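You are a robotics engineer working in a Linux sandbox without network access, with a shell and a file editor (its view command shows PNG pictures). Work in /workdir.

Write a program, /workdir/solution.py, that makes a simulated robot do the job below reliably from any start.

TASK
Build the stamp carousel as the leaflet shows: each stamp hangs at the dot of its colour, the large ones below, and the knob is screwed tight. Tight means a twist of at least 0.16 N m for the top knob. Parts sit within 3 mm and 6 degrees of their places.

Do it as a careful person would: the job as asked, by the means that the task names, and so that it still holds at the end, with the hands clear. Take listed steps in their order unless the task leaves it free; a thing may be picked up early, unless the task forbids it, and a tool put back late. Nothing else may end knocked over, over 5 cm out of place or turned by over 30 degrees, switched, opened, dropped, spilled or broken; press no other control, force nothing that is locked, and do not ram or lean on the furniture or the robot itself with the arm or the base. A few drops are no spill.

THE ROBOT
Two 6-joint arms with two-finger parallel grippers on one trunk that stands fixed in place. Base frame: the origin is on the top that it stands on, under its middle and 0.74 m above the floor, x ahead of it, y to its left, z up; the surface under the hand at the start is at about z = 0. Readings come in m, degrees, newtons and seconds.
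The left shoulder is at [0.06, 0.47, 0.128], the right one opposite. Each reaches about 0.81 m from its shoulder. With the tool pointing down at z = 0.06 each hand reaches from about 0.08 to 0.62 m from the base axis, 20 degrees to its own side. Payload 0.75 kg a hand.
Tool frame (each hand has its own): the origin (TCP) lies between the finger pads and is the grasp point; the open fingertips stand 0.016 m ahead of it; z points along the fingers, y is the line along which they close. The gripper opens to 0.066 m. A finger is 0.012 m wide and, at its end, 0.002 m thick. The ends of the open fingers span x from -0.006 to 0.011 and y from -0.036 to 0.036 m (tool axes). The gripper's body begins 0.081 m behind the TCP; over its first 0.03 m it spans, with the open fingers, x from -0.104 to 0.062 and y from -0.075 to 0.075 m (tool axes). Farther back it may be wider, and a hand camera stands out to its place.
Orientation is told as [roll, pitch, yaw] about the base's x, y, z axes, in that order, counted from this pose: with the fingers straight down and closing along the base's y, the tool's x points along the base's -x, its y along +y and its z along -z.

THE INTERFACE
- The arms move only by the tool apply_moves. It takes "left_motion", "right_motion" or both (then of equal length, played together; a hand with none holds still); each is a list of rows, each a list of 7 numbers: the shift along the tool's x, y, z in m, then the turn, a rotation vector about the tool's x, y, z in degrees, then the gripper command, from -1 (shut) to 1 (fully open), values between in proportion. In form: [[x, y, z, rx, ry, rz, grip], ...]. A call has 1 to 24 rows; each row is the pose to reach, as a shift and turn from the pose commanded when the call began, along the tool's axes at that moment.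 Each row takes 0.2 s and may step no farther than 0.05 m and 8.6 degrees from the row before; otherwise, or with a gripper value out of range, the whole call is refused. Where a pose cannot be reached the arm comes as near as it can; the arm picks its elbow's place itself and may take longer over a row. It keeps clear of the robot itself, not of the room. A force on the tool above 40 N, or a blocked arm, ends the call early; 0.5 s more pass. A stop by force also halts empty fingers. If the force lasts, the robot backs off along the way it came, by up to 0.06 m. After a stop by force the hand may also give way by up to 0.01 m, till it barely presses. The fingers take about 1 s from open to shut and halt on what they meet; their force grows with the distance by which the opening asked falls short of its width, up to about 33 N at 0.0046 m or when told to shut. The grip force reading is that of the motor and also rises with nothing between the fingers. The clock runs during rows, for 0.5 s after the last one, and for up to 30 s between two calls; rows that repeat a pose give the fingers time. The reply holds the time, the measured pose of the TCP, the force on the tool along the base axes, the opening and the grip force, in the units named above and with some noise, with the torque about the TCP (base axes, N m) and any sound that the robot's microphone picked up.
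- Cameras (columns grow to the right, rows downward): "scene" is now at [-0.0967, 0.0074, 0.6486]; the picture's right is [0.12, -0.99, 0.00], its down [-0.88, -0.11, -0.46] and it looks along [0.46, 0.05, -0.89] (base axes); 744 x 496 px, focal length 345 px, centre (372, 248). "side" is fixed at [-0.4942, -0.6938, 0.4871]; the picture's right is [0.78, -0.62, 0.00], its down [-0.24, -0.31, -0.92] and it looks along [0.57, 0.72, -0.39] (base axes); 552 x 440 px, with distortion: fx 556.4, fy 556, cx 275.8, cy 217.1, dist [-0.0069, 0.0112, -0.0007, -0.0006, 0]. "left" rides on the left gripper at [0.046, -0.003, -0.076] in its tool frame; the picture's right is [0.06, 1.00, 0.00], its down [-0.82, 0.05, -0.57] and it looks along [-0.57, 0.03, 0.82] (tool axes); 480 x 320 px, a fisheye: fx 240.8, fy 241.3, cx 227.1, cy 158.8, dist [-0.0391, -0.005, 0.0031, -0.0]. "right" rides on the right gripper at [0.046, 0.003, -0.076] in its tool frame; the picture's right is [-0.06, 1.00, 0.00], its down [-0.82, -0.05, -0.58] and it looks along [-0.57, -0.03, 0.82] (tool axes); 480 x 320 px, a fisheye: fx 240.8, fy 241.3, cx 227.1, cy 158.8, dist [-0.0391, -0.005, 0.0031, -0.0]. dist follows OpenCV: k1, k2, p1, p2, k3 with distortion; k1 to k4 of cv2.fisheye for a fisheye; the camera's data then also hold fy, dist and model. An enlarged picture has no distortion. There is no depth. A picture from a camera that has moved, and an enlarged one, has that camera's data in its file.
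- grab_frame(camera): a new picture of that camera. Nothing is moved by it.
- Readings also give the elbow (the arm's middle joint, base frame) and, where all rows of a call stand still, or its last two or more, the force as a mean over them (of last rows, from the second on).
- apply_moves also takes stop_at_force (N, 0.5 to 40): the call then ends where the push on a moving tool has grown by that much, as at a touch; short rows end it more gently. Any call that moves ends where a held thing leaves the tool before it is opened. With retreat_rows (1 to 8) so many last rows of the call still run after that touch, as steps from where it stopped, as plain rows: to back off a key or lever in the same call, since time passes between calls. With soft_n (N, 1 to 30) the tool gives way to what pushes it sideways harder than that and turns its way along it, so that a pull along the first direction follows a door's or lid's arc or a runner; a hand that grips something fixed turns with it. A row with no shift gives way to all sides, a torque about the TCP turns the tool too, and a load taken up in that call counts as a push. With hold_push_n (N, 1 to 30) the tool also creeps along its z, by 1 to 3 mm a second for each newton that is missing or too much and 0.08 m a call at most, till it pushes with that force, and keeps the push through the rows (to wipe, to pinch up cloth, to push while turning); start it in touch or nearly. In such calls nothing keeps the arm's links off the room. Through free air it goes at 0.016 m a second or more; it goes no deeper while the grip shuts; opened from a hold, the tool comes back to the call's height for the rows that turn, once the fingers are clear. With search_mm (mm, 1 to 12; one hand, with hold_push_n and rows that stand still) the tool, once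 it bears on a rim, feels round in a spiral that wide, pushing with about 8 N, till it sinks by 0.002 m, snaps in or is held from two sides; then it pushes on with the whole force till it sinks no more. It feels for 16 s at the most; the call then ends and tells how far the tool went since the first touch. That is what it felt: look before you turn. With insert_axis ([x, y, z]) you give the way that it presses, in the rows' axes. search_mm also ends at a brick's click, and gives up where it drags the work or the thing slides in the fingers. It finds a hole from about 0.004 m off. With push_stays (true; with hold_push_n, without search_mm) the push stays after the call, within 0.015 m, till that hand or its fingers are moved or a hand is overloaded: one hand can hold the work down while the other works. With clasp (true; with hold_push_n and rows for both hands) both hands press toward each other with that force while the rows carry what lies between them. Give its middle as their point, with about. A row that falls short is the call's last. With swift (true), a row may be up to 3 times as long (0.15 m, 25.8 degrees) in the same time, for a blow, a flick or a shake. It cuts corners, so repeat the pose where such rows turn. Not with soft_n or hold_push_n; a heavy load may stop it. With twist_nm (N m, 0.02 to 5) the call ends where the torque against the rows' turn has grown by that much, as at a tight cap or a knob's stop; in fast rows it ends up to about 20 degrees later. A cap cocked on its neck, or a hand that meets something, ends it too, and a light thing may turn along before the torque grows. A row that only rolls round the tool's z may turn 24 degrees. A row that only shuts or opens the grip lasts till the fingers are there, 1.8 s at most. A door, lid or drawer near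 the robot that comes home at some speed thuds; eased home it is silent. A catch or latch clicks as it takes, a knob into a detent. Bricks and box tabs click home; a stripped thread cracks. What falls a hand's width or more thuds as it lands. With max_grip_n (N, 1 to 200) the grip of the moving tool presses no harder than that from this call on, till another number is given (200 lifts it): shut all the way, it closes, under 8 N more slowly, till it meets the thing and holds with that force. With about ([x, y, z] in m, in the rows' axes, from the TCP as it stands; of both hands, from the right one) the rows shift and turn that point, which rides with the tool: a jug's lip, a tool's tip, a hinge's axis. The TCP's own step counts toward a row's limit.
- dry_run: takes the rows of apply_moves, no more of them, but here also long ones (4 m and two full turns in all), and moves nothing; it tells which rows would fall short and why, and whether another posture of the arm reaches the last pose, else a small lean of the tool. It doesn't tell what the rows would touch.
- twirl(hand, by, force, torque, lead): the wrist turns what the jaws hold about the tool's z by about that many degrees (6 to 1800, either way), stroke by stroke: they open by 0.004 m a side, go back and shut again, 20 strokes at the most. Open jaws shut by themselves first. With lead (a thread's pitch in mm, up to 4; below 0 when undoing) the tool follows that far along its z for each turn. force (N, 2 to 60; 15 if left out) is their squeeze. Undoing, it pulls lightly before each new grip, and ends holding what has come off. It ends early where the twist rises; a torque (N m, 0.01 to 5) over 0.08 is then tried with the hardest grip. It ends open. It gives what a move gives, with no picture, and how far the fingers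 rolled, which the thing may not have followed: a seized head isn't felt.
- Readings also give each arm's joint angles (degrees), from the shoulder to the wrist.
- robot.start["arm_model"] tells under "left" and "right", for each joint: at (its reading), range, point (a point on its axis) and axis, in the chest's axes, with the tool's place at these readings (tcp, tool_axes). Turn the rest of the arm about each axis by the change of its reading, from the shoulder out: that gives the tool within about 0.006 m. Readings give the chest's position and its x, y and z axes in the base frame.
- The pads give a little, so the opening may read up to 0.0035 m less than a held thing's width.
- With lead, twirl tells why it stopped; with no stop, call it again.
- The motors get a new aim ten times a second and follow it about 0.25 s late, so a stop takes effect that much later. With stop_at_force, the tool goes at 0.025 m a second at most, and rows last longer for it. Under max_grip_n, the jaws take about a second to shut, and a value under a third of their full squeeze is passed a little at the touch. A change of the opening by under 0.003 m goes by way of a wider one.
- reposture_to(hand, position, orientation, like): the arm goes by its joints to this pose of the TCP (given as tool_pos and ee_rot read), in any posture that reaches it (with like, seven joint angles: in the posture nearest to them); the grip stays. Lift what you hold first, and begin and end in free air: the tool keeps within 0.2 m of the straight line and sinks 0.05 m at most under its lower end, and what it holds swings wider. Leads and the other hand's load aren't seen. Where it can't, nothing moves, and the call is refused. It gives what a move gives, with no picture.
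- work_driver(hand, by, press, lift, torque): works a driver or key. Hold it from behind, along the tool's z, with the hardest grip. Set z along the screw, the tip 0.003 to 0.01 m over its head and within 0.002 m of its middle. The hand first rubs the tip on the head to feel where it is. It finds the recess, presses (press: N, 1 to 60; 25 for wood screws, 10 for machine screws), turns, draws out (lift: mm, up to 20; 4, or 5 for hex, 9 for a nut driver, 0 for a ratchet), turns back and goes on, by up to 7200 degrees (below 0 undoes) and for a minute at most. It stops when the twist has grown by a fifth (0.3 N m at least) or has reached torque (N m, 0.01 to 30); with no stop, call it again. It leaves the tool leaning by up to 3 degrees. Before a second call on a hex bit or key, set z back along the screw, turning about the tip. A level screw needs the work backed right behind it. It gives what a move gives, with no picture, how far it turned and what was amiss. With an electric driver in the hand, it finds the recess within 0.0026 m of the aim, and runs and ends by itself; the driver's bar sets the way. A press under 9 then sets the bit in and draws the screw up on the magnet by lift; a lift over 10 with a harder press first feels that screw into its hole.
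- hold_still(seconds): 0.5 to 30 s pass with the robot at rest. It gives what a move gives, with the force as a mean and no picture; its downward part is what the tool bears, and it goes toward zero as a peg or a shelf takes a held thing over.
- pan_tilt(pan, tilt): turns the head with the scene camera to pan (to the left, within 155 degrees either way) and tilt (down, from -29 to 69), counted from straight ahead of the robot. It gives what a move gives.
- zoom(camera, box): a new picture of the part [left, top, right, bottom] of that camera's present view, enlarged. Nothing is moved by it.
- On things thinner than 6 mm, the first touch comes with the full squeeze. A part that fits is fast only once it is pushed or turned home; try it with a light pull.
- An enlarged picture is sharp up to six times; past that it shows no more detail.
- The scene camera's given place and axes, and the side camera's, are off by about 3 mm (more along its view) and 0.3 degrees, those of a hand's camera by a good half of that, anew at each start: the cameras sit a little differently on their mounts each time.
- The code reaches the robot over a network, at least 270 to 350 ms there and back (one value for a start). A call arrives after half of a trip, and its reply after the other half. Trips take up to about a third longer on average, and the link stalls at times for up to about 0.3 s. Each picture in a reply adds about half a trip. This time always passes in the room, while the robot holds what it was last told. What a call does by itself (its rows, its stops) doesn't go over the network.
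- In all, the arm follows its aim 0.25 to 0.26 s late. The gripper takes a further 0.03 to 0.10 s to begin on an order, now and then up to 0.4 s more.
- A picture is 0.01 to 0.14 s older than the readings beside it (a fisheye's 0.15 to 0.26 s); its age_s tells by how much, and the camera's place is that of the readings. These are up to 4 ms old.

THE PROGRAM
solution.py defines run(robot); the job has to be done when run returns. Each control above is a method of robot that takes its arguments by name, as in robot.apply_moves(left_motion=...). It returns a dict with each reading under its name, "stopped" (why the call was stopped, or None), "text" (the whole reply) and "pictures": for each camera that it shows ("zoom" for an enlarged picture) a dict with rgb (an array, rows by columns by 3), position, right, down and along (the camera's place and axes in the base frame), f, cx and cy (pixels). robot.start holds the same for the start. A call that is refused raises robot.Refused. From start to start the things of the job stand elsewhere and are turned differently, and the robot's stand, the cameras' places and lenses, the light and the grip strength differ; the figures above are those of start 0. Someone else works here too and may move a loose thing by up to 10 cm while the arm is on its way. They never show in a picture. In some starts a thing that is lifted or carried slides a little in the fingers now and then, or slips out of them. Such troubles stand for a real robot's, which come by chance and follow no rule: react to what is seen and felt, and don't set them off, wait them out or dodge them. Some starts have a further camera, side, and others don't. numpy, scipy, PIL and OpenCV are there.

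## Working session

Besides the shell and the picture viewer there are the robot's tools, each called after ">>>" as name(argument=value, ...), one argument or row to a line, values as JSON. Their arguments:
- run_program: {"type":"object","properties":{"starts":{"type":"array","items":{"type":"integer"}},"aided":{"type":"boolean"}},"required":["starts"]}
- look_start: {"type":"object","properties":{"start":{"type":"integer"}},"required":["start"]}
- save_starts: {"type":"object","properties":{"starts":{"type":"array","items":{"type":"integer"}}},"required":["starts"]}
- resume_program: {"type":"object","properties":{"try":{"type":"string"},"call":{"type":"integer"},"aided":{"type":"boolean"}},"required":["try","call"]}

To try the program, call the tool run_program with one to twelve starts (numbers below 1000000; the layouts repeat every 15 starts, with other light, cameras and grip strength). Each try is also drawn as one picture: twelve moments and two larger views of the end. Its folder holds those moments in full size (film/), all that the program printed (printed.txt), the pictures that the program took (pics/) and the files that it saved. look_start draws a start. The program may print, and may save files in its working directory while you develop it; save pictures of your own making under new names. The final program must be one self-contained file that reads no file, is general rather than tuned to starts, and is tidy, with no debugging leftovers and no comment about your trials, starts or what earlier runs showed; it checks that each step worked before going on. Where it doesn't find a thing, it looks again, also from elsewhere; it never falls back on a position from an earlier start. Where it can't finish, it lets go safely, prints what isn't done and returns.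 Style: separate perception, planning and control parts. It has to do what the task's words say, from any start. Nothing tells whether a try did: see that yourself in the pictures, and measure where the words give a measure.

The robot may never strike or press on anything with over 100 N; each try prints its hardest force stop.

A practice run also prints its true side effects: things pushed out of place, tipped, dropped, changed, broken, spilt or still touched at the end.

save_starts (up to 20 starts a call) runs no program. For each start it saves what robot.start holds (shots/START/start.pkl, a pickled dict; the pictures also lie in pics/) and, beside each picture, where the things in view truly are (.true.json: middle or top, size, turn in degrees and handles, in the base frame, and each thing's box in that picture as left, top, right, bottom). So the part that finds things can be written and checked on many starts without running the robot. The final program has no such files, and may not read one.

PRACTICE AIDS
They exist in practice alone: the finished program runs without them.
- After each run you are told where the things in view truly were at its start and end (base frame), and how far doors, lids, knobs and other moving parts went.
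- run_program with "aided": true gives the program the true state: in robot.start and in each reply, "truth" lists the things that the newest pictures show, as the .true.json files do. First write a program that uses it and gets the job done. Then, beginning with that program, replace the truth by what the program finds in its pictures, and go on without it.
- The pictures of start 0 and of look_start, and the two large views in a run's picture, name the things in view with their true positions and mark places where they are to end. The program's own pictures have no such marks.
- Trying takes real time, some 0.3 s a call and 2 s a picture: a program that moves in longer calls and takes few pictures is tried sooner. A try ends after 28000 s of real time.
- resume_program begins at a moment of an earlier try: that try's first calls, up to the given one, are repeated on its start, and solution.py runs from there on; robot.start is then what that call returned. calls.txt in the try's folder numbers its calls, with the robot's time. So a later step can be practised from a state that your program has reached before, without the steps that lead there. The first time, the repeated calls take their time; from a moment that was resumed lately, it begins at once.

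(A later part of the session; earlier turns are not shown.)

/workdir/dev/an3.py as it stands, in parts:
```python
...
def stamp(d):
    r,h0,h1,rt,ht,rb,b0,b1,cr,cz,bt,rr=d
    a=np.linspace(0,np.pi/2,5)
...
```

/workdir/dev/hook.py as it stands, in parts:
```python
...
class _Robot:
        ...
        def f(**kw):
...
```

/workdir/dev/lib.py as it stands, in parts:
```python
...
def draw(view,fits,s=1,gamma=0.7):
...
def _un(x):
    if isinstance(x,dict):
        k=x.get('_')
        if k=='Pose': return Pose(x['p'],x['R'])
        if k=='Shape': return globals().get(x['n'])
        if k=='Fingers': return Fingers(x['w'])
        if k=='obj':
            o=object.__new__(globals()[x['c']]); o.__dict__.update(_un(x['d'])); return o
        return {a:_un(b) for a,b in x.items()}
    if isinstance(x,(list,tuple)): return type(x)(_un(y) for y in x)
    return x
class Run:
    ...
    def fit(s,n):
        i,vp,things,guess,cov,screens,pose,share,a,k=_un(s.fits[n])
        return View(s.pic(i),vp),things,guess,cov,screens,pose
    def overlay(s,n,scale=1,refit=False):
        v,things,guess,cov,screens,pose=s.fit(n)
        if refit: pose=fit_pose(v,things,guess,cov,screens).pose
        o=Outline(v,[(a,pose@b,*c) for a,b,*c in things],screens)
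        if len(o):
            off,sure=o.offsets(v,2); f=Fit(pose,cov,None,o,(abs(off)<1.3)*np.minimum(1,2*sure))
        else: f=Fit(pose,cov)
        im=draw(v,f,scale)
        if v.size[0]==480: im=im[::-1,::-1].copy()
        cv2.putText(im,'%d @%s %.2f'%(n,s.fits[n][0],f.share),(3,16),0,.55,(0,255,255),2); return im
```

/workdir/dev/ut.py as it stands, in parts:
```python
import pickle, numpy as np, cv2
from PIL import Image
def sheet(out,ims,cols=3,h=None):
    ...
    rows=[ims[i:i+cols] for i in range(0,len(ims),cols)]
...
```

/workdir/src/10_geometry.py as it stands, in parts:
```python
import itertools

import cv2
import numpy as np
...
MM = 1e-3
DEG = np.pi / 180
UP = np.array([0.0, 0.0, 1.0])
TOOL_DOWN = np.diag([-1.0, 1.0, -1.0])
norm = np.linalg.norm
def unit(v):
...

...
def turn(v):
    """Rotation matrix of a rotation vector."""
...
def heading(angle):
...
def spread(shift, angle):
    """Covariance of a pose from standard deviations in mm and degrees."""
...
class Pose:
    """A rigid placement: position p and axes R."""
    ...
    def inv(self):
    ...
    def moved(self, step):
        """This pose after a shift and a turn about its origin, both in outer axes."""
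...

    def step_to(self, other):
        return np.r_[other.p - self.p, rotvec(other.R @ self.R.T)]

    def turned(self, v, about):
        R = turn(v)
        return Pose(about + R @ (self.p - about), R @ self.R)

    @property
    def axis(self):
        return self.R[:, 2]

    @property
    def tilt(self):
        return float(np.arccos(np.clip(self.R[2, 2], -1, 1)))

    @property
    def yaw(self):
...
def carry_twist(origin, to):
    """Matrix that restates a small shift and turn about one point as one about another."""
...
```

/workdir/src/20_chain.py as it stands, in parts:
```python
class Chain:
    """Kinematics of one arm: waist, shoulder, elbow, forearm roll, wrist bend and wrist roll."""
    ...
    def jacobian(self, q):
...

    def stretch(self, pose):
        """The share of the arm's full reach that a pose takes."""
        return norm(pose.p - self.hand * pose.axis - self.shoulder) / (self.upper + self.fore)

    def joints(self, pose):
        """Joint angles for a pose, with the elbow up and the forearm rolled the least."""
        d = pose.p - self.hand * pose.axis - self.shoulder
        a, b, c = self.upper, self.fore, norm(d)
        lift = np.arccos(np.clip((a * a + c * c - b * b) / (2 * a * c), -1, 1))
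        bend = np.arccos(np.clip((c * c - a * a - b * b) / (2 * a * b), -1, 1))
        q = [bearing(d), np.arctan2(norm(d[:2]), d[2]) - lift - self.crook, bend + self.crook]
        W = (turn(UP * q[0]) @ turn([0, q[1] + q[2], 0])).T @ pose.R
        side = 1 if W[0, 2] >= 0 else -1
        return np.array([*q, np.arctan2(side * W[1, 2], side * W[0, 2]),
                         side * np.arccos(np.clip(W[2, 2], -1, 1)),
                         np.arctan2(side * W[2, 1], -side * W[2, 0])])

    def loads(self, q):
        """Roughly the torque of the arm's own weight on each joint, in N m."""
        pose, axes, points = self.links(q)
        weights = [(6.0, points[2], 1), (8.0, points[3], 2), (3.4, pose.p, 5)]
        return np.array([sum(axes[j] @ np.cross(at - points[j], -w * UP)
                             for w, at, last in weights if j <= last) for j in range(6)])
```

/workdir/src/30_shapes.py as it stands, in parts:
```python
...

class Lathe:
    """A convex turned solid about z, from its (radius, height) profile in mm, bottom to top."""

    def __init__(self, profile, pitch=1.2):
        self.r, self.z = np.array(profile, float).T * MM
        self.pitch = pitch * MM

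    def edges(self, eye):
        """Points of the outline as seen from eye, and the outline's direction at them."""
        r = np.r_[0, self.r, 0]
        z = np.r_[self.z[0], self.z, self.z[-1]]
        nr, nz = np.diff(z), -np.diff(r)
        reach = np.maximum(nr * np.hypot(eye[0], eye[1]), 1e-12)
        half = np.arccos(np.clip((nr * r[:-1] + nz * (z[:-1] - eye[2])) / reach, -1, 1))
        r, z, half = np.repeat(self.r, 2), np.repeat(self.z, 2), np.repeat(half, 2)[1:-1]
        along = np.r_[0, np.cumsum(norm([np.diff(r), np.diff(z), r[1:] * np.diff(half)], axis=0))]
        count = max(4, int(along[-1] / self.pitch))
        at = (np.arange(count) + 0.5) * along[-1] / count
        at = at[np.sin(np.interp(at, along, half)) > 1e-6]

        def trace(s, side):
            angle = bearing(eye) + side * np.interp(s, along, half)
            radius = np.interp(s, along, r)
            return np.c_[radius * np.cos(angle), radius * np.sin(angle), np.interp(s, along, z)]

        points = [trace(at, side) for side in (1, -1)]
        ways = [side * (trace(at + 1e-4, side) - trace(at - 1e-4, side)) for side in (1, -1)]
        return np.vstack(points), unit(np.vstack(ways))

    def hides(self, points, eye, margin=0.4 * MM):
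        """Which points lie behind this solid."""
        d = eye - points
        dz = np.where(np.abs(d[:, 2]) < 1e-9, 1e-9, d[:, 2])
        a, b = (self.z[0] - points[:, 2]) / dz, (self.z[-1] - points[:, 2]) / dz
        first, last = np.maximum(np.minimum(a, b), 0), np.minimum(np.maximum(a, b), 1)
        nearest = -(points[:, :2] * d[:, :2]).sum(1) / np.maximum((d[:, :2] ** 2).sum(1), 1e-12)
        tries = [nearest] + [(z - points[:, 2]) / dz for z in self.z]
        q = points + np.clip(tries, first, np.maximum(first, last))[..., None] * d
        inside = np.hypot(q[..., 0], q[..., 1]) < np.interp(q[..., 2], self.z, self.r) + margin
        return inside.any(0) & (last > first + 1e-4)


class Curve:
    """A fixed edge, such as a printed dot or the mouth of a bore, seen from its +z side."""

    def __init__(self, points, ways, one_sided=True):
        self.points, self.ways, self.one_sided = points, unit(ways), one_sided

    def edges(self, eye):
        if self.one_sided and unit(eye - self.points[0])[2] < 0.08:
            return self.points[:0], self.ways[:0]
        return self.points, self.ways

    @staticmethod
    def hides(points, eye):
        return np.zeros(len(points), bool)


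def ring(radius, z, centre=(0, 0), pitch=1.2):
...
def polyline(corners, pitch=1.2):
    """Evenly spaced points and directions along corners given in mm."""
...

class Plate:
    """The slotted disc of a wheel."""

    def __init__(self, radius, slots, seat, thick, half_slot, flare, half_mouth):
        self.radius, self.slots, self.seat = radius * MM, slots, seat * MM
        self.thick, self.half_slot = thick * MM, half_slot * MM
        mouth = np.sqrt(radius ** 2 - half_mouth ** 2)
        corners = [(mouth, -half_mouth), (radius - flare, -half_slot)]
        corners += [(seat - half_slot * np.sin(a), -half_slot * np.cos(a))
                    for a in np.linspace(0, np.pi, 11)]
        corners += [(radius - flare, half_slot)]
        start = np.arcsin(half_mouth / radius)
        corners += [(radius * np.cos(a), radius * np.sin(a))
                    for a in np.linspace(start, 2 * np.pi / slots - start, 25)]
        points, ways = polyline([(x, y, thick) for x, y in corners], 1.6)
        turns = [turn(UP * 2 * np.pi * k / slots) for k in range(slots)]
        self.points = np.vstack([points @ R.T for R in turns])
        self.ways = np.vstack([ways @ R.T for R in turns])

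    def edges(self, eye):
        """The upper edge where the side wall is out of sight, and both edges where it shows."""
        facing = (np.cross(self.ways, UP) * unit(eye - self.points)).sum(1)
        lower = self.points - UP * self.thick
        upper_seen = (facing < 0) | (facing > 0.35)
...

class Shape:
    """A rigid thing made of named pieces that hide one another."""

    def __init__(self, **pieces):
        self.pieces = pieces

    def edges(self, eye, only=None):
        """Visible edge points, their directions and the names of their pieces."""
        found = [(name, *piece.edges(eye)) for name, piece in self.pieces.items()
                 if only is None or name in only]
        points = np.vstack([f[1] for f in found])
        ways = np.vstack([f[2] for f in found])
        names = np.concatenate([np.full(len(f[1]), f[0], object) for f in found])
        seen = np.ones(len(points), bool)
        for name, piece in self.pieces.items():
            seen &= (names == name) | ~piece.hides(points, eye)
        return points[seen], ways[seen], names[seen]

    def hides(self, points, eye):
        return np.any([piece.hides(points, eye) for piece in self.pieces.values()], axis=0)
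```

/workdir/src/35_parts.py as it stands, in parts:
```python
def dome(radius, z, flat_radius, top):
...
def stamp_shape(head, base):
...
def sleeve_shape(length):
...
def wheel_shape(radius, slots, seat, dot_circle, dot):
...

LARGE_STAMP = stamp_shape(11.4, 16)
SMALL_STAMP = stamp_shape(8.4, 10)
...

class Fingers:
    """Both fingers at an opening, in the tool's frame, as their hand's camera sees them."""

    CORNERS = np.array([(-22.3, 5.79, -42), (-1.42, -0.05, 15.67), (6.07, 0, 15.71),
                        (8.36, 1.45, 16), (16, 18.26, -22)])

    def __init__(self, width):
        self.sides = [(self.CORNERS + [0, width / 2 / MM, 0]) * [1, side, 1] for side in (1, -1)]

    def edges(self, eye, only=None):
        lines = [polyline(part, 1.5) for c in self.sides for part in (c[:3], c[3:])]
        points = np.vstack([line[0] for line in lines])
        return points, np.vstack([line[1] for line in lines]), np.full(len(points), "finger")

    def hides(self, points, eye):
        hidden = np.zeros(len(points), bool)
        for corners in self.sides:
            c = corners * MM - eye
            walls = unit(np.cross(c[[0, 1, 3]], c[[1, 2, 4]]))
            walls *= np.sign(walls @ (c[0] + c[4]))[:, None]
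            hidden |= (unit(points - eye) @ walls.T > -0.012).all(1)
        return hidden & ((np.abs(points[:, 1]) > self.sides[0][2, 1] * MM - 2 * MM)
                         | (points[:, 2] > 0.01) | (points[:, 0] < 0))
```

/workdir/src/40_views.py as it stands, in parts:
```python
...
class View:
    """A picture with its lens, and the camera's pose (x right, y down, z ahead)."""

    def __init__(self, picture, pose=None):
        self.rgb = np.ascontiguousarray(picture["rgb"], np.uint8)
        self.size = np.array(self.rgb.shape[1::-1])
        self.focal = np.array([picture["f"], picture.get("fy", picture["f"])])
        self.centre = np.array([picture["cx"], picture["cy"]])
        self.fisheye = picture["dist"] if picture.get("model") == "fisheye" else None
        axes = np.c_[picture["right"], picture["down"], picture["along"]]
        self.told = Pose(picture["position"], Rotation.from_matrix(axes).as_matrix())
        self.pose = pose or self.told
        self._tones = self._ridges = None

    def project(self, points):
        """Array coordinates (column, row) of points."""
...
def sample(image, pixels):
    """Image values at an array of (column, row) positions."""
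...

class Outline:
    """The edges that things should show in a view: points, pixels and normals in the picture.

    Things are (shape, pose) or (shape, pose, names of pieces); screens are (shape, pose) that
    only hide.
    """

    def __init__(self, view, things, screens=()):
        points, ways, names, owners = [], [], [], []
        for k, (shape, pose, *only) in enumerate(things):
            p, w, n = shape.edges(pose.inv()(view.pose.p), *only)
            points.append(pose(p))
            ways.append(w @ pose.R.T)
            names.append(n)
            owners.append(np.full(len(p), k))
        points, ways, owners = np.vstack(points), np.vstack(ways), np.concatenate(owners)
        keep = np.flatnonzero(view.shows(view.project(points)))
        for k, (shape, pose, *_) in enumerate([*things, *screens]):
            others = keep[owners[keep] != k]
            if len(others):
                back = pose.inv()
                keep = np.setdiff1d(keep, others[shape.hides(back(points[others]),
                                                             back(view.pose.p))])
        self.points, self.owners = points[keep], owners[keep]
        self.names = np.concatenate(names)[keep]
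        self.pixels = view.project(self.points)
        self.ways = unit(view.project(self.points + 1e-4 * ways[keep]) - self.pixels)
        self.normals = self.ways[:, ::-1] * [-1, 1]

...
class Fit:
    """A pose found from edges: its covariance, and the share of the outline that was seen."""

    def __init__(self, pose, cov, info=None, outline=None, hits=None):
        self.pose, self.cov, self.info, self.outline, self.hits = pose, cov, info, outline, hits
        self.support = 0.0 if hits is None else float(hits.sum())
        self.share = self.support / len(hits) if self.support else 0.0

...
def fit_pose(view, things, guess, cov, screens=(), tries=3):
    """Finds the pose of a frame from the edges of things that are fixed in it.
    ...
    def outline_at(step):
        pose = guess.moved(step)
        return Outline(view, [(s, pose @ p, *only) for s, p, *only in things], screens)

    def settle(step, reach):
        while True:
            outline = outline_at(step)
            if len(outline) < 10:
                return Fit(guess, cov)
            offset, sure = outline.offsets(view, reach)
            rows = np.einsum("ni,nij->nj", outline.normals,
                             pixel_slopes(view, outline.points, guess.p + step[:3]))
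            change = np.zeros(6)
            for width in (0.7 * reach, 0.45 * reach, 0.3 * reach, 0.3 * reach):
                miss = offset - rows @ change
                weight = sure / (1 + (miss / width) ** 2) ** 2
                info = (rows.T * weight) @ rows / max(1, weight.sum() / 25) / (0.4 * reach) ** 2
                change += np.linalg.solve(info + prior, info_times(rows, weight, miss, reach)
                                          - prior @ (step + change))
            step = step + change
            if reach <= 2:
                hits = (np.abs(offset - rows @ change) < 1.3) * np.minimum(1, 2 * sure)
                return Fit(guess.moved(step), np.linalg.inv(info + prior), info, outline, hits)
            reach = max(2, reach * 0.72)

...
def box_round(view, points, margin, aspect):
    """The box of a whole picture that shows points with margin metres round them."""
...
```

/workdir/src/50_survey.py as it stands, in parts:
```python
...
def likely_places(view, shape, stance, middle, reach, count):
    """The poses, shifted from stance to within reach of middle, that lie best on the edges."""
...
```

```bash
cd /workdir && mkdir -p old && cp -r src old/src1 && python3 - <<'EOF'
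import re
s=open('src/10_geometry.py').read()
s=s.replace("import itertools\n","import itertools\nfrom dataclasses import dataclass\n")
s=s.rstrip()+'''


def turn_twist(R):
    """Matrix that restates a small shift and turn in outer axes."""
    return block_diag(R, R)


'''
s=s.replace('''    @property
    def axis(self):''','''    def towards(self, other, pitch, angle):
        """Even steps along the straight way to another pose, that one included."""
        step = self.step_to(other)
        count = int(max(norm(step[:3]) / pitch, norm(step[3:]) / angle)) + 1
        return [self.moved(step * (k + 1) / count) for k in range(count)]

    @property
    def axis(self):''')
open('src/10_geometry.py','w').write(s)

s=open('src/20_chain.py').read()
s=s[:s.index('    def stretch')]+s[s.index('    def joints'):]
s=s.replace("with the elbow up and the forearm rolled the least","with the elbow up and the wrist bent forwards")
s=s[:s.index("        side = 1 if")]+'''        return np.array([*q, np.arctan2(W[1, 2], W[0, 2]), np.arccos(np.clip(W[2, 2], -1, 1)),
                         np.arctan2(W[2, 1], -W[2, 0])])

'''+s[s.index("    def loads"):]
open('src/20_chain.py','w').write(s)

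s=open('src/30_shapes.py').read()
s=s.replace('''class Lathe:''','''def beyond(*excess):
    """Distance from a solid, given how far points lie outside it in square directions."""
    excess = np.array(excess)
    return norm(np.maximum(excess, 0), axis=0) + np.minimum(excess.max(0), 0)


def cylinder_gap(points, radius, low, high):
    return beyond(np.hypot(points[:, 0], points[:, 1]) - radius,
                  np.maximum(low - points[:, 2], points[:, 2] - high))


class Piece:
    """A piece of a shape; by default it shows, hides and fills nothing."""

    skin = np.zeros((0, 3))

    def edges(self, eye):
        """Points of the outline as seen from eye, and the outline's direction at them."""
        return np.zeros((2, 0, 3))

    def hides(self, points, eye):
        """Which points lie behind this piece."""
        return np.zeros(len(points), bool)

    def gap(self, points):
        """How far points are from this piece."""
        return np.full(len(points), np.inf)


class Lathe(Piece):''')
s=s.replace('''        self.pitch = pitch * MM

    def edges(self, eye):
        """Points of the outline as seen from eye, and the outline's direction at them."""
''','''        self.pitch = pitch * MM
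        levels = np.linspace(self.z[0], self.z[-1], 2 + int(np.ptp(self.z) / (15 * MM)))
        self.skin = np.vstack([ring(self.r.max() / MM, z / MM, pitch=8).points for z in levels])

    def gap(self, points):
        return cylinder_gap(points, self.r.max(), self.z[0], self.z[-1])

    def edges(self, eye):
''')
s=s.replace('''        """Which points lie behind this solid."""\n''','')
s=s.replace("class Curve:","class Curve(Piece):").replace('''
    @staticmethod
    def hides(points, eye):
        return np.zeros(len(points), bool)
''','')
s=s.replace("points, ways, one_sided=True):\n        self.points, self.ways, self.one_sided = points, unit(ways), one_sided","points, ways):\n        self.points, self.ways = points, unit(ways)").replace("if self.one_sided and unit","if unit")
s=s.replace("class Plate:","class Plate(Piece):").replace('''        self.ways = np.vstack([ways @ R.T for R in turns])
''','''        self.ways = np.vstack([ways @ R.T for R in turns])
        self.skin = np.vstack([ring(r, 0, pitch=10).points for r in np.arange(radius, 15, -12)])

    def gap(self, points):
        return cylinder_gap(points, self.radius, 0, self.thick)
''')
s=s.replace('''class Shape:''','''class Box(Piece):
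    """A block between two corners given in mm."""

    def __init__(self, low, high):
        self.low, self.high = np.minimum(low, high) * MM, np.maximum(low, high) * MM
        ticks = [np.linspace(a, b, 2 + int((b - a) / (16 * MM)))
                 for a, b in zip(self.low, self.high)]
        lattice = np.array(list(itertools.product(*ticks)))
        self.skin = lattice[self.gap(lattice) > -1e-6]

    def gap(self, points):
        return beyond(*np.maximum(self.low - points, points - self.high).T)

    def hides(self, points, eye):
        a, b = ((side - points) / (eye - points + 1e-12) for side in (self.low, self.high))
        return np.maximum(np.minimum(a, b).max(1), 1e-3) < np.minimum(np.maximum(a, b).min(1), 1)


class Shape:''')
s=s.replace('''        self.pieces = pieces

    def edges(self, eye, only=None):''','''        self.pieces = pieces
        self.skin = np.vstack([piece.skin for piece in pieces.values()])
        self.middle = (self.skin.min(0) + self.skin.max(0)) / 2
        self.size = norm(self.skin - self.middle, axis=1).max()

    def gap(self, points):
        return np.min([piece.gap(points) for piece in self.pieces.values()], axis=0)

    def edges(self, eye):''')
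s=s.replace('''self.pieces.items()
                 if only is None or name in only]''','''self.pieces.items()]''')
open('src/30_shapes.py','w').write(s)

s=open('src/35_parts.py').read()
a=s.index('LARGE_STAMP = '); b=s.index('class Fingers')
s=s[:a]+'''def leaflet_shape():
    lines = [[(x, -208, 0), (x, 208, 0)] for x in (1, 100, 186, 268, 302)]
    lines += [[(1, y, 0), (302, y, 0)] for y in (-210, 210)] + [[(8, 0, 0), (268, 0, 0)]]
    points, ways = zip(*(polyline(line, 6) for line in lines))
    return Shape(sheet=Box((-5, -212, -40), (303, 212, -1)),
                 lines=Curve(np.vstack(points), np.vstack(ways)))


def hand_shape(width):
    """The gripper at an opening, in the tool's frame."""
    pieces = dict(rail=Box((-30, -75, -115), (30, 75, -72)),
                  wrist=Box((-35, -35, -200), (35, 35, -115)),
                  camera=Box((30, -22, -120), (62, 22, -70)),
                  bracket=Box((-75, -23, -140), (-30, 23, -112)),
                  bracket_end=Box((-104, -23, -135), (-75, 23, -96)))
    for side, (tip, root) in itertools.product((1, -1), itertools.pairwise(range(0, 90, 11))):
        pieces[f"finger {side} {tip}"] = Box(
            (-0.36 * root, side * (width / 2 / MM + 0.1 * tip), 16 - root),
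            (7.5 + 0.2 * root, side * (width / 2 / MM + 0.44 * root), 16 - tip))
    return Shape(**pieces)


def upright(*yaws):
    return [Pose(R=turn(UP * yaw * DEG)) for yaw in yaws or (0,)]


def lying(height, dip, span=360):
    """Stances of a round part on its side, its origin at height mm, its top end dip degrees down."""
    return [yaw @ Pose(UP * height * MM, turn([0, (90 + dip) * DEG, 0]))
            for yaw in upright(*range(0, span, 12))]


PAINTS = {"red": (0.82, 0.22, 0.2), "orange": (1.0, 0.55, 0.2), "yellow": (1.0, 0.86, 0.24),
          "green": (0.27, 0.6, 0.25), "teal": (0.25, 0.78, 0.76), "blue": (0.22, 0.38, 0.8),
          "purple": (0.52, 0.31, 0.71), "pink": (0.98, 0.6, 0.74), "white": (1.0, 1.0, 1.0),
          "brass": (0.66, 0.47, 0.19), "silver": (0.67, 0.59, 0.47), "wood": (0.92, 0.76, 0.48)}


@dataclass(eq=False)
class Kind:
    """What the leaflet tells of a sort of part. Lengths in mm, leans of the fingers in degrees."""

    name: str
    shape: Shape
    stances: list
    toppled: list = ()
    colours: tuple = (None,)
    grip_height: float = 0
    grip_width: float = 0
    leans: tuple = ()
    seat: float = 0


LARGE_STAMP = Kind("large stamp", stamp_shape(11.4, 16), upright(), lying(17.3, 7.1),
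                   ("red", "orange", "yellow", "green", "teal", "blue", "purple", "pink"),
                   43.5, 22.8, (10, 0, -12))
SMALL_STAMP = Kind("small stamp", stamp_shape(8.4, 10), upright(), lying(10.5, 2.5),
                   ("white", "red", "yellow", "green", "blue"), 43.5, 16.8, (10, 0, -12))
SHORT_SLEEVE = Kind("short sleeve", sleeve_shape(48), upright(), lying(9.9, 0, 180), ("brass",),
                    38, 19.8, (32,), 22)
LONG_SLEEVE = Kind("long sleeve", sleeve_shape(58), upright(), lying(9.9, 0, 180), ("silver",),
                   44, 19.8, (28,), 90)
LARGE_WHEEL = Kind("large wheel", wheel_shape(82, 8, 66.75, 46.2, 7.55), upright(*range(0, 45, 3)),
                   grip_height=14, grip_width=19.5, leans=(25, 20), seat=70)
SMALL_WHEEL = Kind("small wheel", wheel_shape(50, 5, 37.75, 23.2, 5.55), upright(*range(0, 72, 6)),
                   grip_height=14, grip_width=19.5, leans=(20,), seat=148)
KNOB = Kind("knob",
            Shape(stem=Lathe([(8.4, 0), (8.9, 0.5), (8.9, 13.4)]),
                  cap=Lathe([(9.4, 13.4), (13.8, 17.5), *dome(13.8, 26.1, 10.6, 30.4), (0.1, 31)])),
            upright(), lying(13.8, 0) + lying(8.6, -15.6), ("brass",), 24.5, 27.6, (0,), 168)
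FOOT = Kind("foot",
            Shape(disc=Lathe([(62, 0), (62, 7.6), (60.5, 9.1), (40, 14), (16, 18)], 3),
                  collar=Lathe([(16, 18), (14, 22)], 2),
                  post=Lathe([(5, 22), (5, 168), (4, 169)], 2),
                  thread=Lathe([(4, 169), (4, 180), (3, 181)], 0.6),
                  tip=ring(3, 181, pitch=0.6)),
            upright())
LEAFLET = Kind("leaflet", leaflet_shape(),
               [yaw @ Pose(R=turn([0, -59.5 * DEG, 0])) for yaw in upright(*range(-14, 15, 2))])
POST_TOP = 181 * MM
BOARD_TOP = 8 * MM
HEAD_BOTTOM = 33.5 * MM
MAST = [(Shape(base=Lathe([(53, 0), (53, 50)]), joint=Lathe([(48, 50), (48, 108)])), Pose()),
        (Shape(pole=Lathe([(22, 0), (22, 400)])), Pose([0, 0, 0.1], turn([0, -11 * DEG, 0])))]


'''+s[b:]
s=s.replace("def edges(self, eye, only=None):","def edges(self, eye):")
s=s.replace('''
    def __init__(self, width):
        self.sides''','''    middle, size = np.zeros(3), 0.2

    def __init__(self, width):
        self.sides''')
open('src/35_parts.py','w').write(s)

s=open('src/40_views.py').read()
s=s.replace('''    Things are (shape, pose) or (shape, pose, names of pieces); screens are (shape, pose) that
    only hide.
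''','''    Things and screens are (shape, pose); screens only hide.
''').replace("(shape, pose, *only) in enumerate(things)","(shape, pose) in enumerate(things)").replace("(view.pose.p), *only)","(view.pose.p))").replace("(shape, pose, *_)","(shape, pose)")
s=s.replace("[(s, pose @ p, *only) for s, p, *only in things]","[(shape, pose @ local) for shape, local in things]")
s=s.replace('''    def __init__(self, picture, pose=None):
''','''    def __init__(self, picture, camera=None):
        self.camera = camera
''').replace('''        self.told = Pose(picture["position"], Rotation.from_matrix(axes).as_matrix())
        self.pose = pose or self.told
''','''        self.pose = Pose(picture["position"], Rotation.from_matrix(axes).as_matrix())
''')
s=s.replace('''    @property
    def tones(self):''','''    def paint(self, centre, radius):
        """The median colour of a round patch, against the camera's white."""
        ticks = np.linspace(-1, 1, 9)
        disc = np.array([(a, b, 0) for a in ticks for b in ticks if a * a + b * b <= 1])
        pixels = self.project(centre + radius * disc @ self.pose.R.T)
        return np.median(sample(self.rgb, pixels), axis=0) / self.camera.white

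    @property
    def tones(self):''')
s=s.replace('''class Outline:''','''def colour_gap(seen, name):
    """How unlike a named paint a colour is, allowing for shade and for some sheen."""
    seen, paint = ((c - np.mean(c)) / max(np.max(c), 0.05) for c in (seen, np.array(PAINTS[name])))
    strength = np.clip(seen @ paint / max(paint @ paint, 1e-9), 0.7, 1.15)
    return norm(seen - strength * paint)


class Outline:''')
open('src/40_views.py','w').write(s)
EOF
cat > src/45_belief.py <<'EOF'
# =============================================================================
# Perception: one joint estimate of where cameras, hands and parts truly are
# =============================================================================


class Belief:
    """A Kalman filter over the small errors of all frames."""

    def __init__(self):
        self.cov = np.zeros((0, 0))
        self.frames = []

    def enrol(self, frame, cov):
        """Adds a frame; where its errors stand in the state."""
        self.frames.append(frame)
        self.cov = block_diag(self.cov, cov)
        return slice(len(self.cov) - len(cov), len(self.cov))

    def correct(self, slopes, step, before, after):
        """Shares out a measured step whose covariance went from before to after."""
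        gain = self.cov @ slopes.T @ np.linalg.inv(before)
        self.cov -= gain @ (before - after) @ gain.T
        self.cov = (self.cov + self.cov.T) / 2
        for frame in self.frames:
            frame.absorb(gain[frame.span] @ step)


class Anchor:
    """A frame that is taken as exactly known."""

    def __init__(self, belief, pose):
        self.belief, self.pose = belief, pose

    @property
    def reading(self):
        return self.pose

    def note(self, reading):
        self.pose = reading

    def slopes(self, origin):
        return np.zeros((6, len(self.belief.cov)))


class Frame:
    """A pose in a parent frame, known to within a covariance."""

    def __init__(self, parent, local, cov):
        self.belief, self.parent, self.local = parent.belief, parent, local
        self.span = self.belief.enrol(self, cov)

    @property
    def pose(self):
        return self.parent.pose @ self.local

    def slopes(self, origin):
        """How this frame shifts, and turns about origin, with the errors of the whole state."""
        slopes = self.parent.slopes(origin)
        slopes[:, self.span] += carry_twist(self.pose.p, origin) @ turn_twist(self.parent.pose.R)
        return slopes

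    def absorb(self, step):
        self.local = self.local.moved(step)

    def loosen(self, cov):
        """Adds doubt, given in the base's axes."""
        back = turn_twist(self.parent.pose.R.T)
        self.belief.cov[self.span, self.span] += back @ cov @ back.T

    def place(self, parent, local, cov):
        """Starts afresh at a pose."""
        self.parent, self.local = parent, local
        self.belief.cov[self.span] = self.belief.cov[:, self.span] = 0
        self.loosen(cov)

    def attach(self, parent):
        """Stays where it is, and moves with another parent from now on."""
        pose = self.pose
        change = np.eye(len(self.belief.cov))
        change[self.span] = turn_twist(parent.pose.R.T) @ (self.slopes(pose.p)
                                                           - parent.slopes(pose.p))
        self.belief.cov = change @ self.belief.cov @ change.T
        self.parent, self.local = parent, parent.pose.inv() @ pose


class Tool:
    """Where a hand truly is, given the motors' angles q.

    Its errors: six joint offsets, and a passing one (play in the gears) that fades as it travels.
    """

    PASSING = spread(0.8, 0.25)

    def __init__(self, belief, start, hand):
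        self.belief, self.hand, self.chain = belief, hand, Chain(start, hand)
        self.offsets, self.passing = np.zeros((2, 6))
        doubt = np.diag((np.array([0.8, 0.8, 0.8, 2, 2, 2.5]) * DEG) ** 2)
        self.span = belief.enrol(self, block_diag(doubt, self.PASSING))
        self.reading = self.q = self.width = None
        self.read(start)

    def read(self, reply):
        angles = Rotation.from_euler("xyz", reply[f"{self.hand}_ee_rot"], degrees=True)
        self.note(Pose(reply[f"{self.hand}_tool_pos"], angles.as_matrix() @ TOOL_DOWN))
        self.width = reply[f"{self.hand}_width"]

    def note(self, reading):
        step = (self.reading or reading).step_to(reading)
        self.reading, self.q = reading, self.chain.joints(reading)
        kept = np.exp(-(norm(step[:3]) + 0.1 * norm(step[3:]) + 3 * MM) / 0.08)
        span, cov = slice(self.span.start + 6, self.span.stop), self.belief.cov
        self.passing *= kept
        cov[span] *= kept
        cov[:, span] *= kept
        cov[span, span] += (1 - kept ** 2) * self.PASSING

    @property
    def pose(self):
        return self.pose_at(self.q)

    def pose_at(self, q):
        return self.chain.pose(q + self.offsets).moved(self.passing)

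    def joints(self, pose):
        return self.chain.joints(pose.moved(-self.passing)) - self.offsets

    def slopes(self, origin):
        slopes = np.zeros((6, len(self.belief.cov)))
        slopes[:, self.span] = np.c_[self.chain.jacobian(self.q + self.offsets), np.eye(6)]
        return carry_twist(self.pose.p, origin) @ slopes

    def absorb(self, step):
        self.offsets += step[:6]
        self.passing += step[6:]


class Camera(Frame):
    """A camera on the head or on a hand, which sits a little differently from what is told."""

    def __init__(self, robot, name, carrier, cov):
        self.robot, self.name = robot, name
        self.lens = View(robot.start["pictures"][name], self)
        self.told_mount = carrier.reading.inv() @ self.lens.pose
        super().__init__(carrier, self.told_mount, cov)
        pixels = self.lens.rgb[::4, ::4].reshape(-1, 3)
        pixels = pixels[pixels.max(1) < 250]
        self.white = np.median(pixels[pixels.min(1) >= np.percentile(pixels.min(1), 85)], axis=0)

    def view(self, points=None, margin=0.0):
        """A new picture; with points, one enlarged to show them and margin metres round them."""
        if points is None:
            picture = self.robot.grab_frame(camera=self.name)["pictures"][self.name]
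        else:
            self.lens.pose = self.pose
            aspect = self.lens.size[0] / self.lens.size[1] if self.lens.fisheye is None else 1
            box = box_round(self.lens, points, margin, aspect)
            picture = self.robot.zoom(camera=self.name, box=box)["pictures"]["zoom"]
        view = View(picture, self)
        self.parent.note(view.pose @ self.told_mount.inv())
        view.pose = self.pose
        return view


EOF
python3 - <<'EOF'
s=open('/workdir/src/50_survey.py').read()
s+='''class Part(Frame):
    """A thing of the job. It is lost, loose on the table, held by a hand, or fitted."""

    def __init__(self, table, kind, colour=None):
        super().__init__(table, Pose(), np.zeros((6, 6)))
        self.kind, self.shape, self.colour = kind, kind.shape, colour or kind.colours[0]
        self.name = f"{colour} {kind.name}" if colour else kind.name
        self.lost = True

    @property
    def held(self):
        return not self.lost and isinstance(self.parent, Tool)

    @property
    def fitted(self):
        return not self.lost and isinstance(self.parent, Part)

    @property
    def middle(self):
        return self.pose(self.shape.middle)

    @property
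    def skin(self):
        return self.pose(self.shape.skin)

    @property
    def handle(self):
        """The point by which it is gripped."""
        return self.pose(UP * self.kind.grip_height * MM)

    def sway(self, shift, angle):
        """Covariance of a shift, and a turn about the handle."""
        carry = carry_twist(self.handle, self.pose.p)
        return carry @ spread(shift, angle) @ carry.T


class Wheel(Part):
    """A wheel with the stamps that belong on it; dots tells each slot's colour."""

    def __init__(self, table, kind, stamp_kind):
        super().__init__(table, kind)
        self.stamps = [Part(table, stamp_kind, colour) for colour in stamp_kind.colours]
        self.dots = list(stamp_kind.colours)
        self.plate = self.shape.pieces["plate"]

    def slot(self, stamp):
        """The direction of a stamp's slot in the wheel's frame."""
        return heading(2 * np.pi * self.dots.index(stamp.colour) / len(self.dots))

    def seat(self, stamp):
        """Where a stamp hangs, in the wheel's frame."""
        return self.slot(stamp) * self.plate.seat + UP * (self.plate.thick - HEAD_BOTTOM)

    def dot_gaps(self, view, outline):
        """For each dot in sight, how unlike each of the wheel's colours it is."""
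        gaps = np.zeros((len(self.dots), len(self.dots)))
        for k in range(len(self.dots)):
            rim = self.shape.pieces[f"dot{k}"].points
            if (outline.names == f"dot{k}").sum() >= 0.9 * len(rim):
                seen = view.paint(self.pose(rim.mean(0)), 2.5 * MM)
                gaps[k] = [colour_gap(seen, name) for name in self.dots]
        return gaps

    def read_dots(self, view, outline):
        self.dots = [self.dots[k] for k in linear_sum_assignment(self.dot_gaps(view, outline))[1]]

    def recount_dots(self, view, outline):
        """Makes up for whole slots by which the wheel has spun unseen; whether it had."""
        gaps = self.dot_gaps(view, outline)
        costs = np.array([np.trace(np.roll(gaps, -k, axis=1)) for k in range(len(gaps))])
        spun = int(np.argmin(costs)) if costs.min() < costs[0] - 0.25 else 0
        self.dots = self.dots[spun:] + self.dots[:spun]
        return spun > 0


class World:
    """Everything that is known about the robot's hands, its cameras and the parts."""

    TILE = 0.16
    TILES = [np.array([x, y, 0.03]) for x in (0.11, 0.36) for y in (0, -0.24, 0.24, -0.48, 0.48)]

    def __init__(self, robot):
        self.belief = Belief()
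        self.table = table = Anchor(self.belief, Pose())
        self.tools = {hand: Tool(self.belief, robot.start, hand) for hand in ("left", "right")}
        self.cameras = {hand: Camera(robot, hand, tool, spread(2, 0.2))
                        for hand, tool in self.tools.items()}
        head = Anchor(self.belief, View(robot.start["pictures"]["scene"]).pose)
        self.overhead = Camera(robot, "scene", head, spread([3, 3, 6], 0.35))
        self.foot, self.leaflet, self.short_sleeve, self.long_sleeve, self.knob = (
            Part(table, kind) for kind in (FOOT, LEAFLET, SHORT_SLEEVE, LONG_SLEEVE, KNOB))
        self.large_wheel = Wheel(table, LARGE_WHEEL, LARGE_STAMP)
        self.small_wheel = Wheel(table, SMALL_WHEEL, SMALL_STAMP)
        self.parts = [frame for frame in self.belief.frames if isinstance(frame, Part)]

    def solids(self, without=()):
        """(shape, pose) of the mast, the hands and the parts whose place is known."""
        hands = [(hand_shape(tool.width), tool.pose) for tool in self.tools.values()
                 if tool not in without]
        return MAST + hands + [(part.shape, part.pose) for part in self.parts
                               if not part.lost and part not in without]

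    def lose(self, part):
        part.place(self.table, part.pose, np.zeros((6, 6)))
        part.lost = True

    # -- following parts that are roughly where they are expected

    def screens(self, view, middle, size, without=()):
        """The solids that may hide some of a ball in a view."""
        tool = view.camera.parent
        solids = self.solids([tool, *without])
        if isinstance(tool, Tool):
            solids.append((Fingers(tool.width), tool.pose))
        ray = middle - view.pose.p
        return [(shape, pose) for shape, pose in solids
                for other in [pose(shape.middle) - view.pose.p]
                if norm(other) - shape.size < norm(ray) + size
                and norm(unit(other) - unit(ray)) < size / norm(ray) + shape.size / norm(other)]

    def relate(self, view, frames, origin, size):
        """How frames move against the camera with the state's errors, and the doubt of that."""
        slopes = np.mean([f.slopes(origin) for f in frames], axis=0) - view.camera.slopes(origin)
        ray = origin - view.pose.p
        doubt = slopes @ self.belief.cov @ slopes.T + spread(0.2, 0.4 * MM / size / DEG)
        doubt[:3, :3] += np.outer(ray, ray) * (0.3 * MM / size) ** 2
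        return slopes, doubt

    def accept(self, view, frames, guess, fit, size):
        """Takes a fit, which began at guess, into the belief."""
        slopes, before = self.relate(view, frames, guess.p, size)
        after = np.linalg.inv(np.linalg.inv(before) + fit.info)
        step = after @ np.linalg.solve(fit.cov, guess.step_to(fit.pose))
        self.belief.correct(slopes, step, before, after)
        view.pose = view.camera.pose

    def sight(self, view, *parts, slack=None, least=0.55):
        """Fits parts to a view as one group; the fit, or None if they don't show there.

        slack is a further doubt about a single part, tried if it shows poorly where it should be.
        """
        guess = Pose(np.mean([part.pose.p for part in parts], axis=0))
        middle = np.mean([part.middle for part in parts], axis=0)
        size = max(norm(part.middle - middle) + part.shape.size for part in parts)
        things = [(part.shape, part.pose + -guess.p) for part in parts]
        screens = self.screens(view, middle, size, parts)
        doubt = self.relate(view, parts, guess.p, size)[1]
        fit = fit_pose(view, things, guess, doubt, screens)
        step = guess.step_to(fit.pose)
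        strained = step @ np.linalg.solve(doubt, step) > 20
        if slack is not None and (fit.share < 0.75 or strained):
            other = fit_pose(view, things, guess, doubt + slack, screens, tries=5)
            if other.share >= max(least, fit.share + (-0.02 if strained else 0.08)):
                parts[0].loosen(slack)
                fit = other
        if fit.share < least or fit.support < 25:
            return None
        self.accept(view, parts, guess, fit, size)
        return fit

    def sight_fingers(self, hand):
        """Finds how a hand's camera sits from the fingers in its picture."""
        tool = self.tools[hand]
        fingers = Fingers(tool.width)
        view = self.cameras[hand].view(tool.pose(fingers.edges(None)[0]), 3 * MM)
        fit = fit_pose(view, [(fingers, Pose())], tool.pose,
                       self.relate(view, [tool], tool.pose.p, 1.0)[1])
        if fit.share > 0.6:
            self.accept(view, [tool], tool.pose, fit, 1.0)
        return fit.share > 0.6

    # -- finding parts that may be anywhere

    def search(self, parts, undisturbed=False):
        """Looks over the table for lost parts, tile by tile; whether all have been found."""
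        last_seen = np.mean([part.pose.p for part in parts], axis=0)
        for tile in sorted(self.TILES, key=lambda tile: norm(tile - last_seen)):
            if any(part.lost for part in parts):
                self.spot(self.overhead.view(tile, self.TILE + 0.01), parts, tile, self.TILE,
                          undisturbed)
        return not any(part.lost for part in parts)

    def spot(self, view, parts, middle, reach, undisturbed=False):
        """Finds those lost parts that stand or lie within reach of middle in a view.

        Undisturbed parts of the kit stand on their boards; others may be on the bare table.
        """
        for toppled in (False,) if undisturbed else (False, True):
            finds = []
            for kind in dict.fromkeys(part.kind for part in parts if part.lost):
                level, give = ((0, 0.3) if not kind.leans else (BOARD_TOP, 0.5) if undisturbed
                               else (BOARD_TOP / 2, 5))
                stances = [s + UP * level for s in (kind.toppled if toppled else kind.stances)]
                cov = spread([100, 100, give], [*[0.2 if give < 1 else 3] * 2, 20])
                finds += [(self.merit(view, part, fit), part, fit, cov)
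                          for fit in self.fits(view, kind, stances, middle, reach)
                          for part in parts if part.kind is kind]
            for merit, part, fit, cov in sorted(finds, key=lambda find: -find[0]):
                if merit > 0.58 and part.lost and self.vacant(fit.pose(part.shape.skin)):
                    self.enter(view, part, fit, cov)

    def fits(self, view, kind, stances, middle, reach):
        """Fits of a kind of part at its likeliest places in a view."""
        count = len(kind.colours) + 3
        places = [place for stance in stances
                  for place in likely_places(view, kind.shape, stance, middle, reach, count)]
        places = (pose for score, pose in sorted(places, key=lambda place: -place[0])
                  if score > 0.27 and self.vacant(pose(kind.shape.skin)))
        angle = min(2.5 * MM / kind.shape.size / DEG, 5)
        cov = spread([1.5, 1.5, 2], [angle / 3, angle / 3, angle])
        return [fit_pose(view, [(kind.shape, Pose())], pose, cov,
                         self.screens(view, pose(kind.shape.middle), kind.shape.size), tries=1)
                for pose in itertools.islice(places, count)]

    def vacant(self, skin):
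        """Whether a part with this surface would keep out of all that is known."""
        return gaps(skin, self.solids()).min() > -3.5 * MM

    @staticmethod
    def merit(view, part, fit):
        """How well a fit suits a part, by its edges and its colour."""
        if fit.support < 0.35 * len(part.shape.edges(fit.pose.inv()(view.pose.p))[0]):
            return 0
        if part.colour is None:
            return fit.share
        height = part.shape.middle[2] if "tube" in part.shape.pieces else part.kind.grip_height * MM
        seen = view.paint(fit.pose(UP * height), 0.35 * part.kind.grip_width * MM)
        if min(part.kind.colours, key=lambda name: colour_gap(seen, name)) != part.colour:
            return 0
        return fit.share - colour_gap(seen, part.colour)

    def enter(self, view, part, fit, cov):
        """Takes a part as found."""
        pose = fit.pose
        if pose.tilt < 6 * DEG:
            pose = Pose(pose.p, turn(UP * pose.yaw))
            cov = cov * np.where(np.arange(6) == 5, isinstance(part, Wheel), 1)
        part.place(self.table, pose, cov)
        part.lost = False
        self.accept(view, [part], pose, Fit(pose, fit.cov, fit.info), part.shape.size)
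        if isinstance(part, Wheel):
            part.read_dots(view, fit.outline)


'''
open('/workdir/src/50_survey.py','w').write(s)
s=open('/workdir/src/30_shapes.py').read()
s+='''def gaps(points, solids, horizon=0.04):
    """How far each point is from the nearest of some (shape, pose), up to the horizon."""
    least = np.full(len(points), horizon)
    for shape, pose in solids:
        apart = points - pose(shape.middle)
        near = np.einsum("ij,ij->i", apart, apart) < (shape.size + horizon) ** 2
        if near.any():
            least[near] = np.minimum(least[near], shape.gap(pose.inv()(points[near])))
    return least


'''
open('/workdir/src/30_shapes.py','w').write(s)
EOF
```

```text
(no output)
```

```bash
cd /workdir && python3 - <<'EOF'
s=open('src/40_views.py').read()
s=s.replace('''    def __init__(self, pose, cov, info=None, outline=None, hits=None):
        self.pose, self.cov, self.info, self.outline, self.hits = pose, cov, info, outline, hits
''','''    def __init__(self, guess, cov, step=(0,) * 6, info=None, outline=None, hits=None):
        self.guess, self.step, self.pose = guess, np.array(step), guess.moved(np.array(step))
        self.cov, self.info, self.outline, self.hits = cov, info, outline, hits
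''')
s=s.replace("Fit(guess.moved(step), np.linalg.inv(info + prior), info, outline, hits)","Fit(guess, np.linalg.inv(info + prior), step, info, outline, hits)")
s=s.replace('''        step = guess.step_to(fit.pose)
        merit = fit.support / (1 + step @ prior @ step / 100)''','''        merit = fit.support / (1 + fit.step @ prior @ fit.step / 100)''')
open('src/40_views.py','w').write(s)
s=open('src/50_survey.py').read()
s=s.replace('''frames, guess, fit, size):
        """Takes a fit, which began at guess, into the belief."""
        slopes, before = self.relate(view, frames, guess.p, size)''','''frames, fit, size):
        """Takes a fit into the belief."""
        slopes, before = self.relate(view, frames, fit.guess.p, size)''').replace("solve(fit.cov, guess.step_to(fit.pose))","solve(fit.cov, fit.step)")
s=s.replace('''        step = guess.step_to(fit.pose)
        strained = step @ np.linalg.solve(doubt, step) > 20''','''        strained = fit.step @ np.linalg.solve(doubt, fit.step) > 20''')
s=s.replace("self.accept(view, parts, guess, fit, size)","self.accept(view, parts, fit, size)").replace("[tool], tool.pose, fit, 1.0)","[tool], fit, 1.0)")
a=s.index("        pose = fit.pose\n        if pose.tilt < 6"); b=s.index("        if isinstance(part, Wheel):\n            part.read_dots")
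s=s[:a]+'''        part.place(self.table, fit.guess, cov)
        part.lost = False
        self.accept(view, [part], fit, part.shape.size)
'''+s[b:]
s=s.replace("cov = spread([100, 100, give], [*[0.2 if give < 1 else 3] * 2, 20])","cov = spread([100, 100, give], [0.4 * give, 0.4 * give, 10 * (len(stances) > 1)])")
open('src/50_survey.py','w').write(s)
s=open('dev/lib.py').read()
s=s.replace("return View(s.pic(i),vp),things","v=View(s.pic(i)); v.pose=vp\n        return v,things").replace("f=Fit(pose,cov,None,o,","f=Fit(pose,cov,np.zeros(6),None,o,")
s=s.replace("if k=='Shape': return globals().get(x['n'])","if k=='Shape': return hand_shape(x['w']) if 'w' in x else MAST[int(x['n'][4:])][0] if x['n'].startswith('MAST') else globals().get(x['n']).shape")
open('dev/lib.py','w').write(s)
EOF
cat > dev/t1.py <<'EOF'
from lib import *
import time
class Fake:
    def __init__(s,r): s.start=r.start; s.r=r
for st in map(int,sys.argv[1:]):
    r=Run('008_start%d'%st); W=World(Fake(r)); t=time.time(); I=[]; M=[]
    e=World.enter
    def enter(self,view,part,fit,cov): e(self,view,part,fit,cov); F.append(fit); M.append((round(self.merit(view,part,fit),2),part.name))
    World.enter=enter
    for pic,mid in ((4,(.11,0,.03)),(3,(.11,-.24,.03)),(5,(.11,.24,.03)),(6,(.33,0,.03))):
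        v=View(r.pic(pic),W.overhead); W.overhead.parent.note(v.pose); v.pose=W.overhead.pose; F=[]
        W.spot(v,W.parts,np.array(mid),.16,True); I.append(draw(v,F))
    World.enter=e
    E=[]
    for tr in r.start['truth']:
        d=[(p.pose.p-tr['centre'])[:2]*1e3 for p in W.parts if p.kind.name in tr['name']]; E.append(min(d,key=norm))
    print(st,'%.0fs'%(time.time()-t),'lost',[p.name for p in W.parts if p.lost],'err',np.mean(E,0),np.std(E,0),sorted(M)[:3],''.join(d[:2] for d in W.large_wheel.dots),''.join(d[:2] for d in W.small_wheel.dots),W.leaflet.pose.p)
sheet('/workdir/pics/a.png',I,2)
EOF
python3 dev/t1.py 14 5
```

```text
14 27s lost [] err [-1.8  0.5] [0.66 1.25] [(np.float64(0.75), 'teal large stamp'), (np.float64(0.82), 'green large stamp'), (np.float64(0.83), 'pink large stamp')] teblpupireoryegr grblwhreye [ 0.3 -0.1  0. ]
5 39s lost [] err [-2.19 -2.81] [1.27 1.11] [(0.67, 'leaflet'), (np.float64(0.82), 'teal large stamp'), (np.float64(0.83), 'green large stamp')] teblpupireoryegr grblwhreye [ 0.28 -0.01  0.  ]
```

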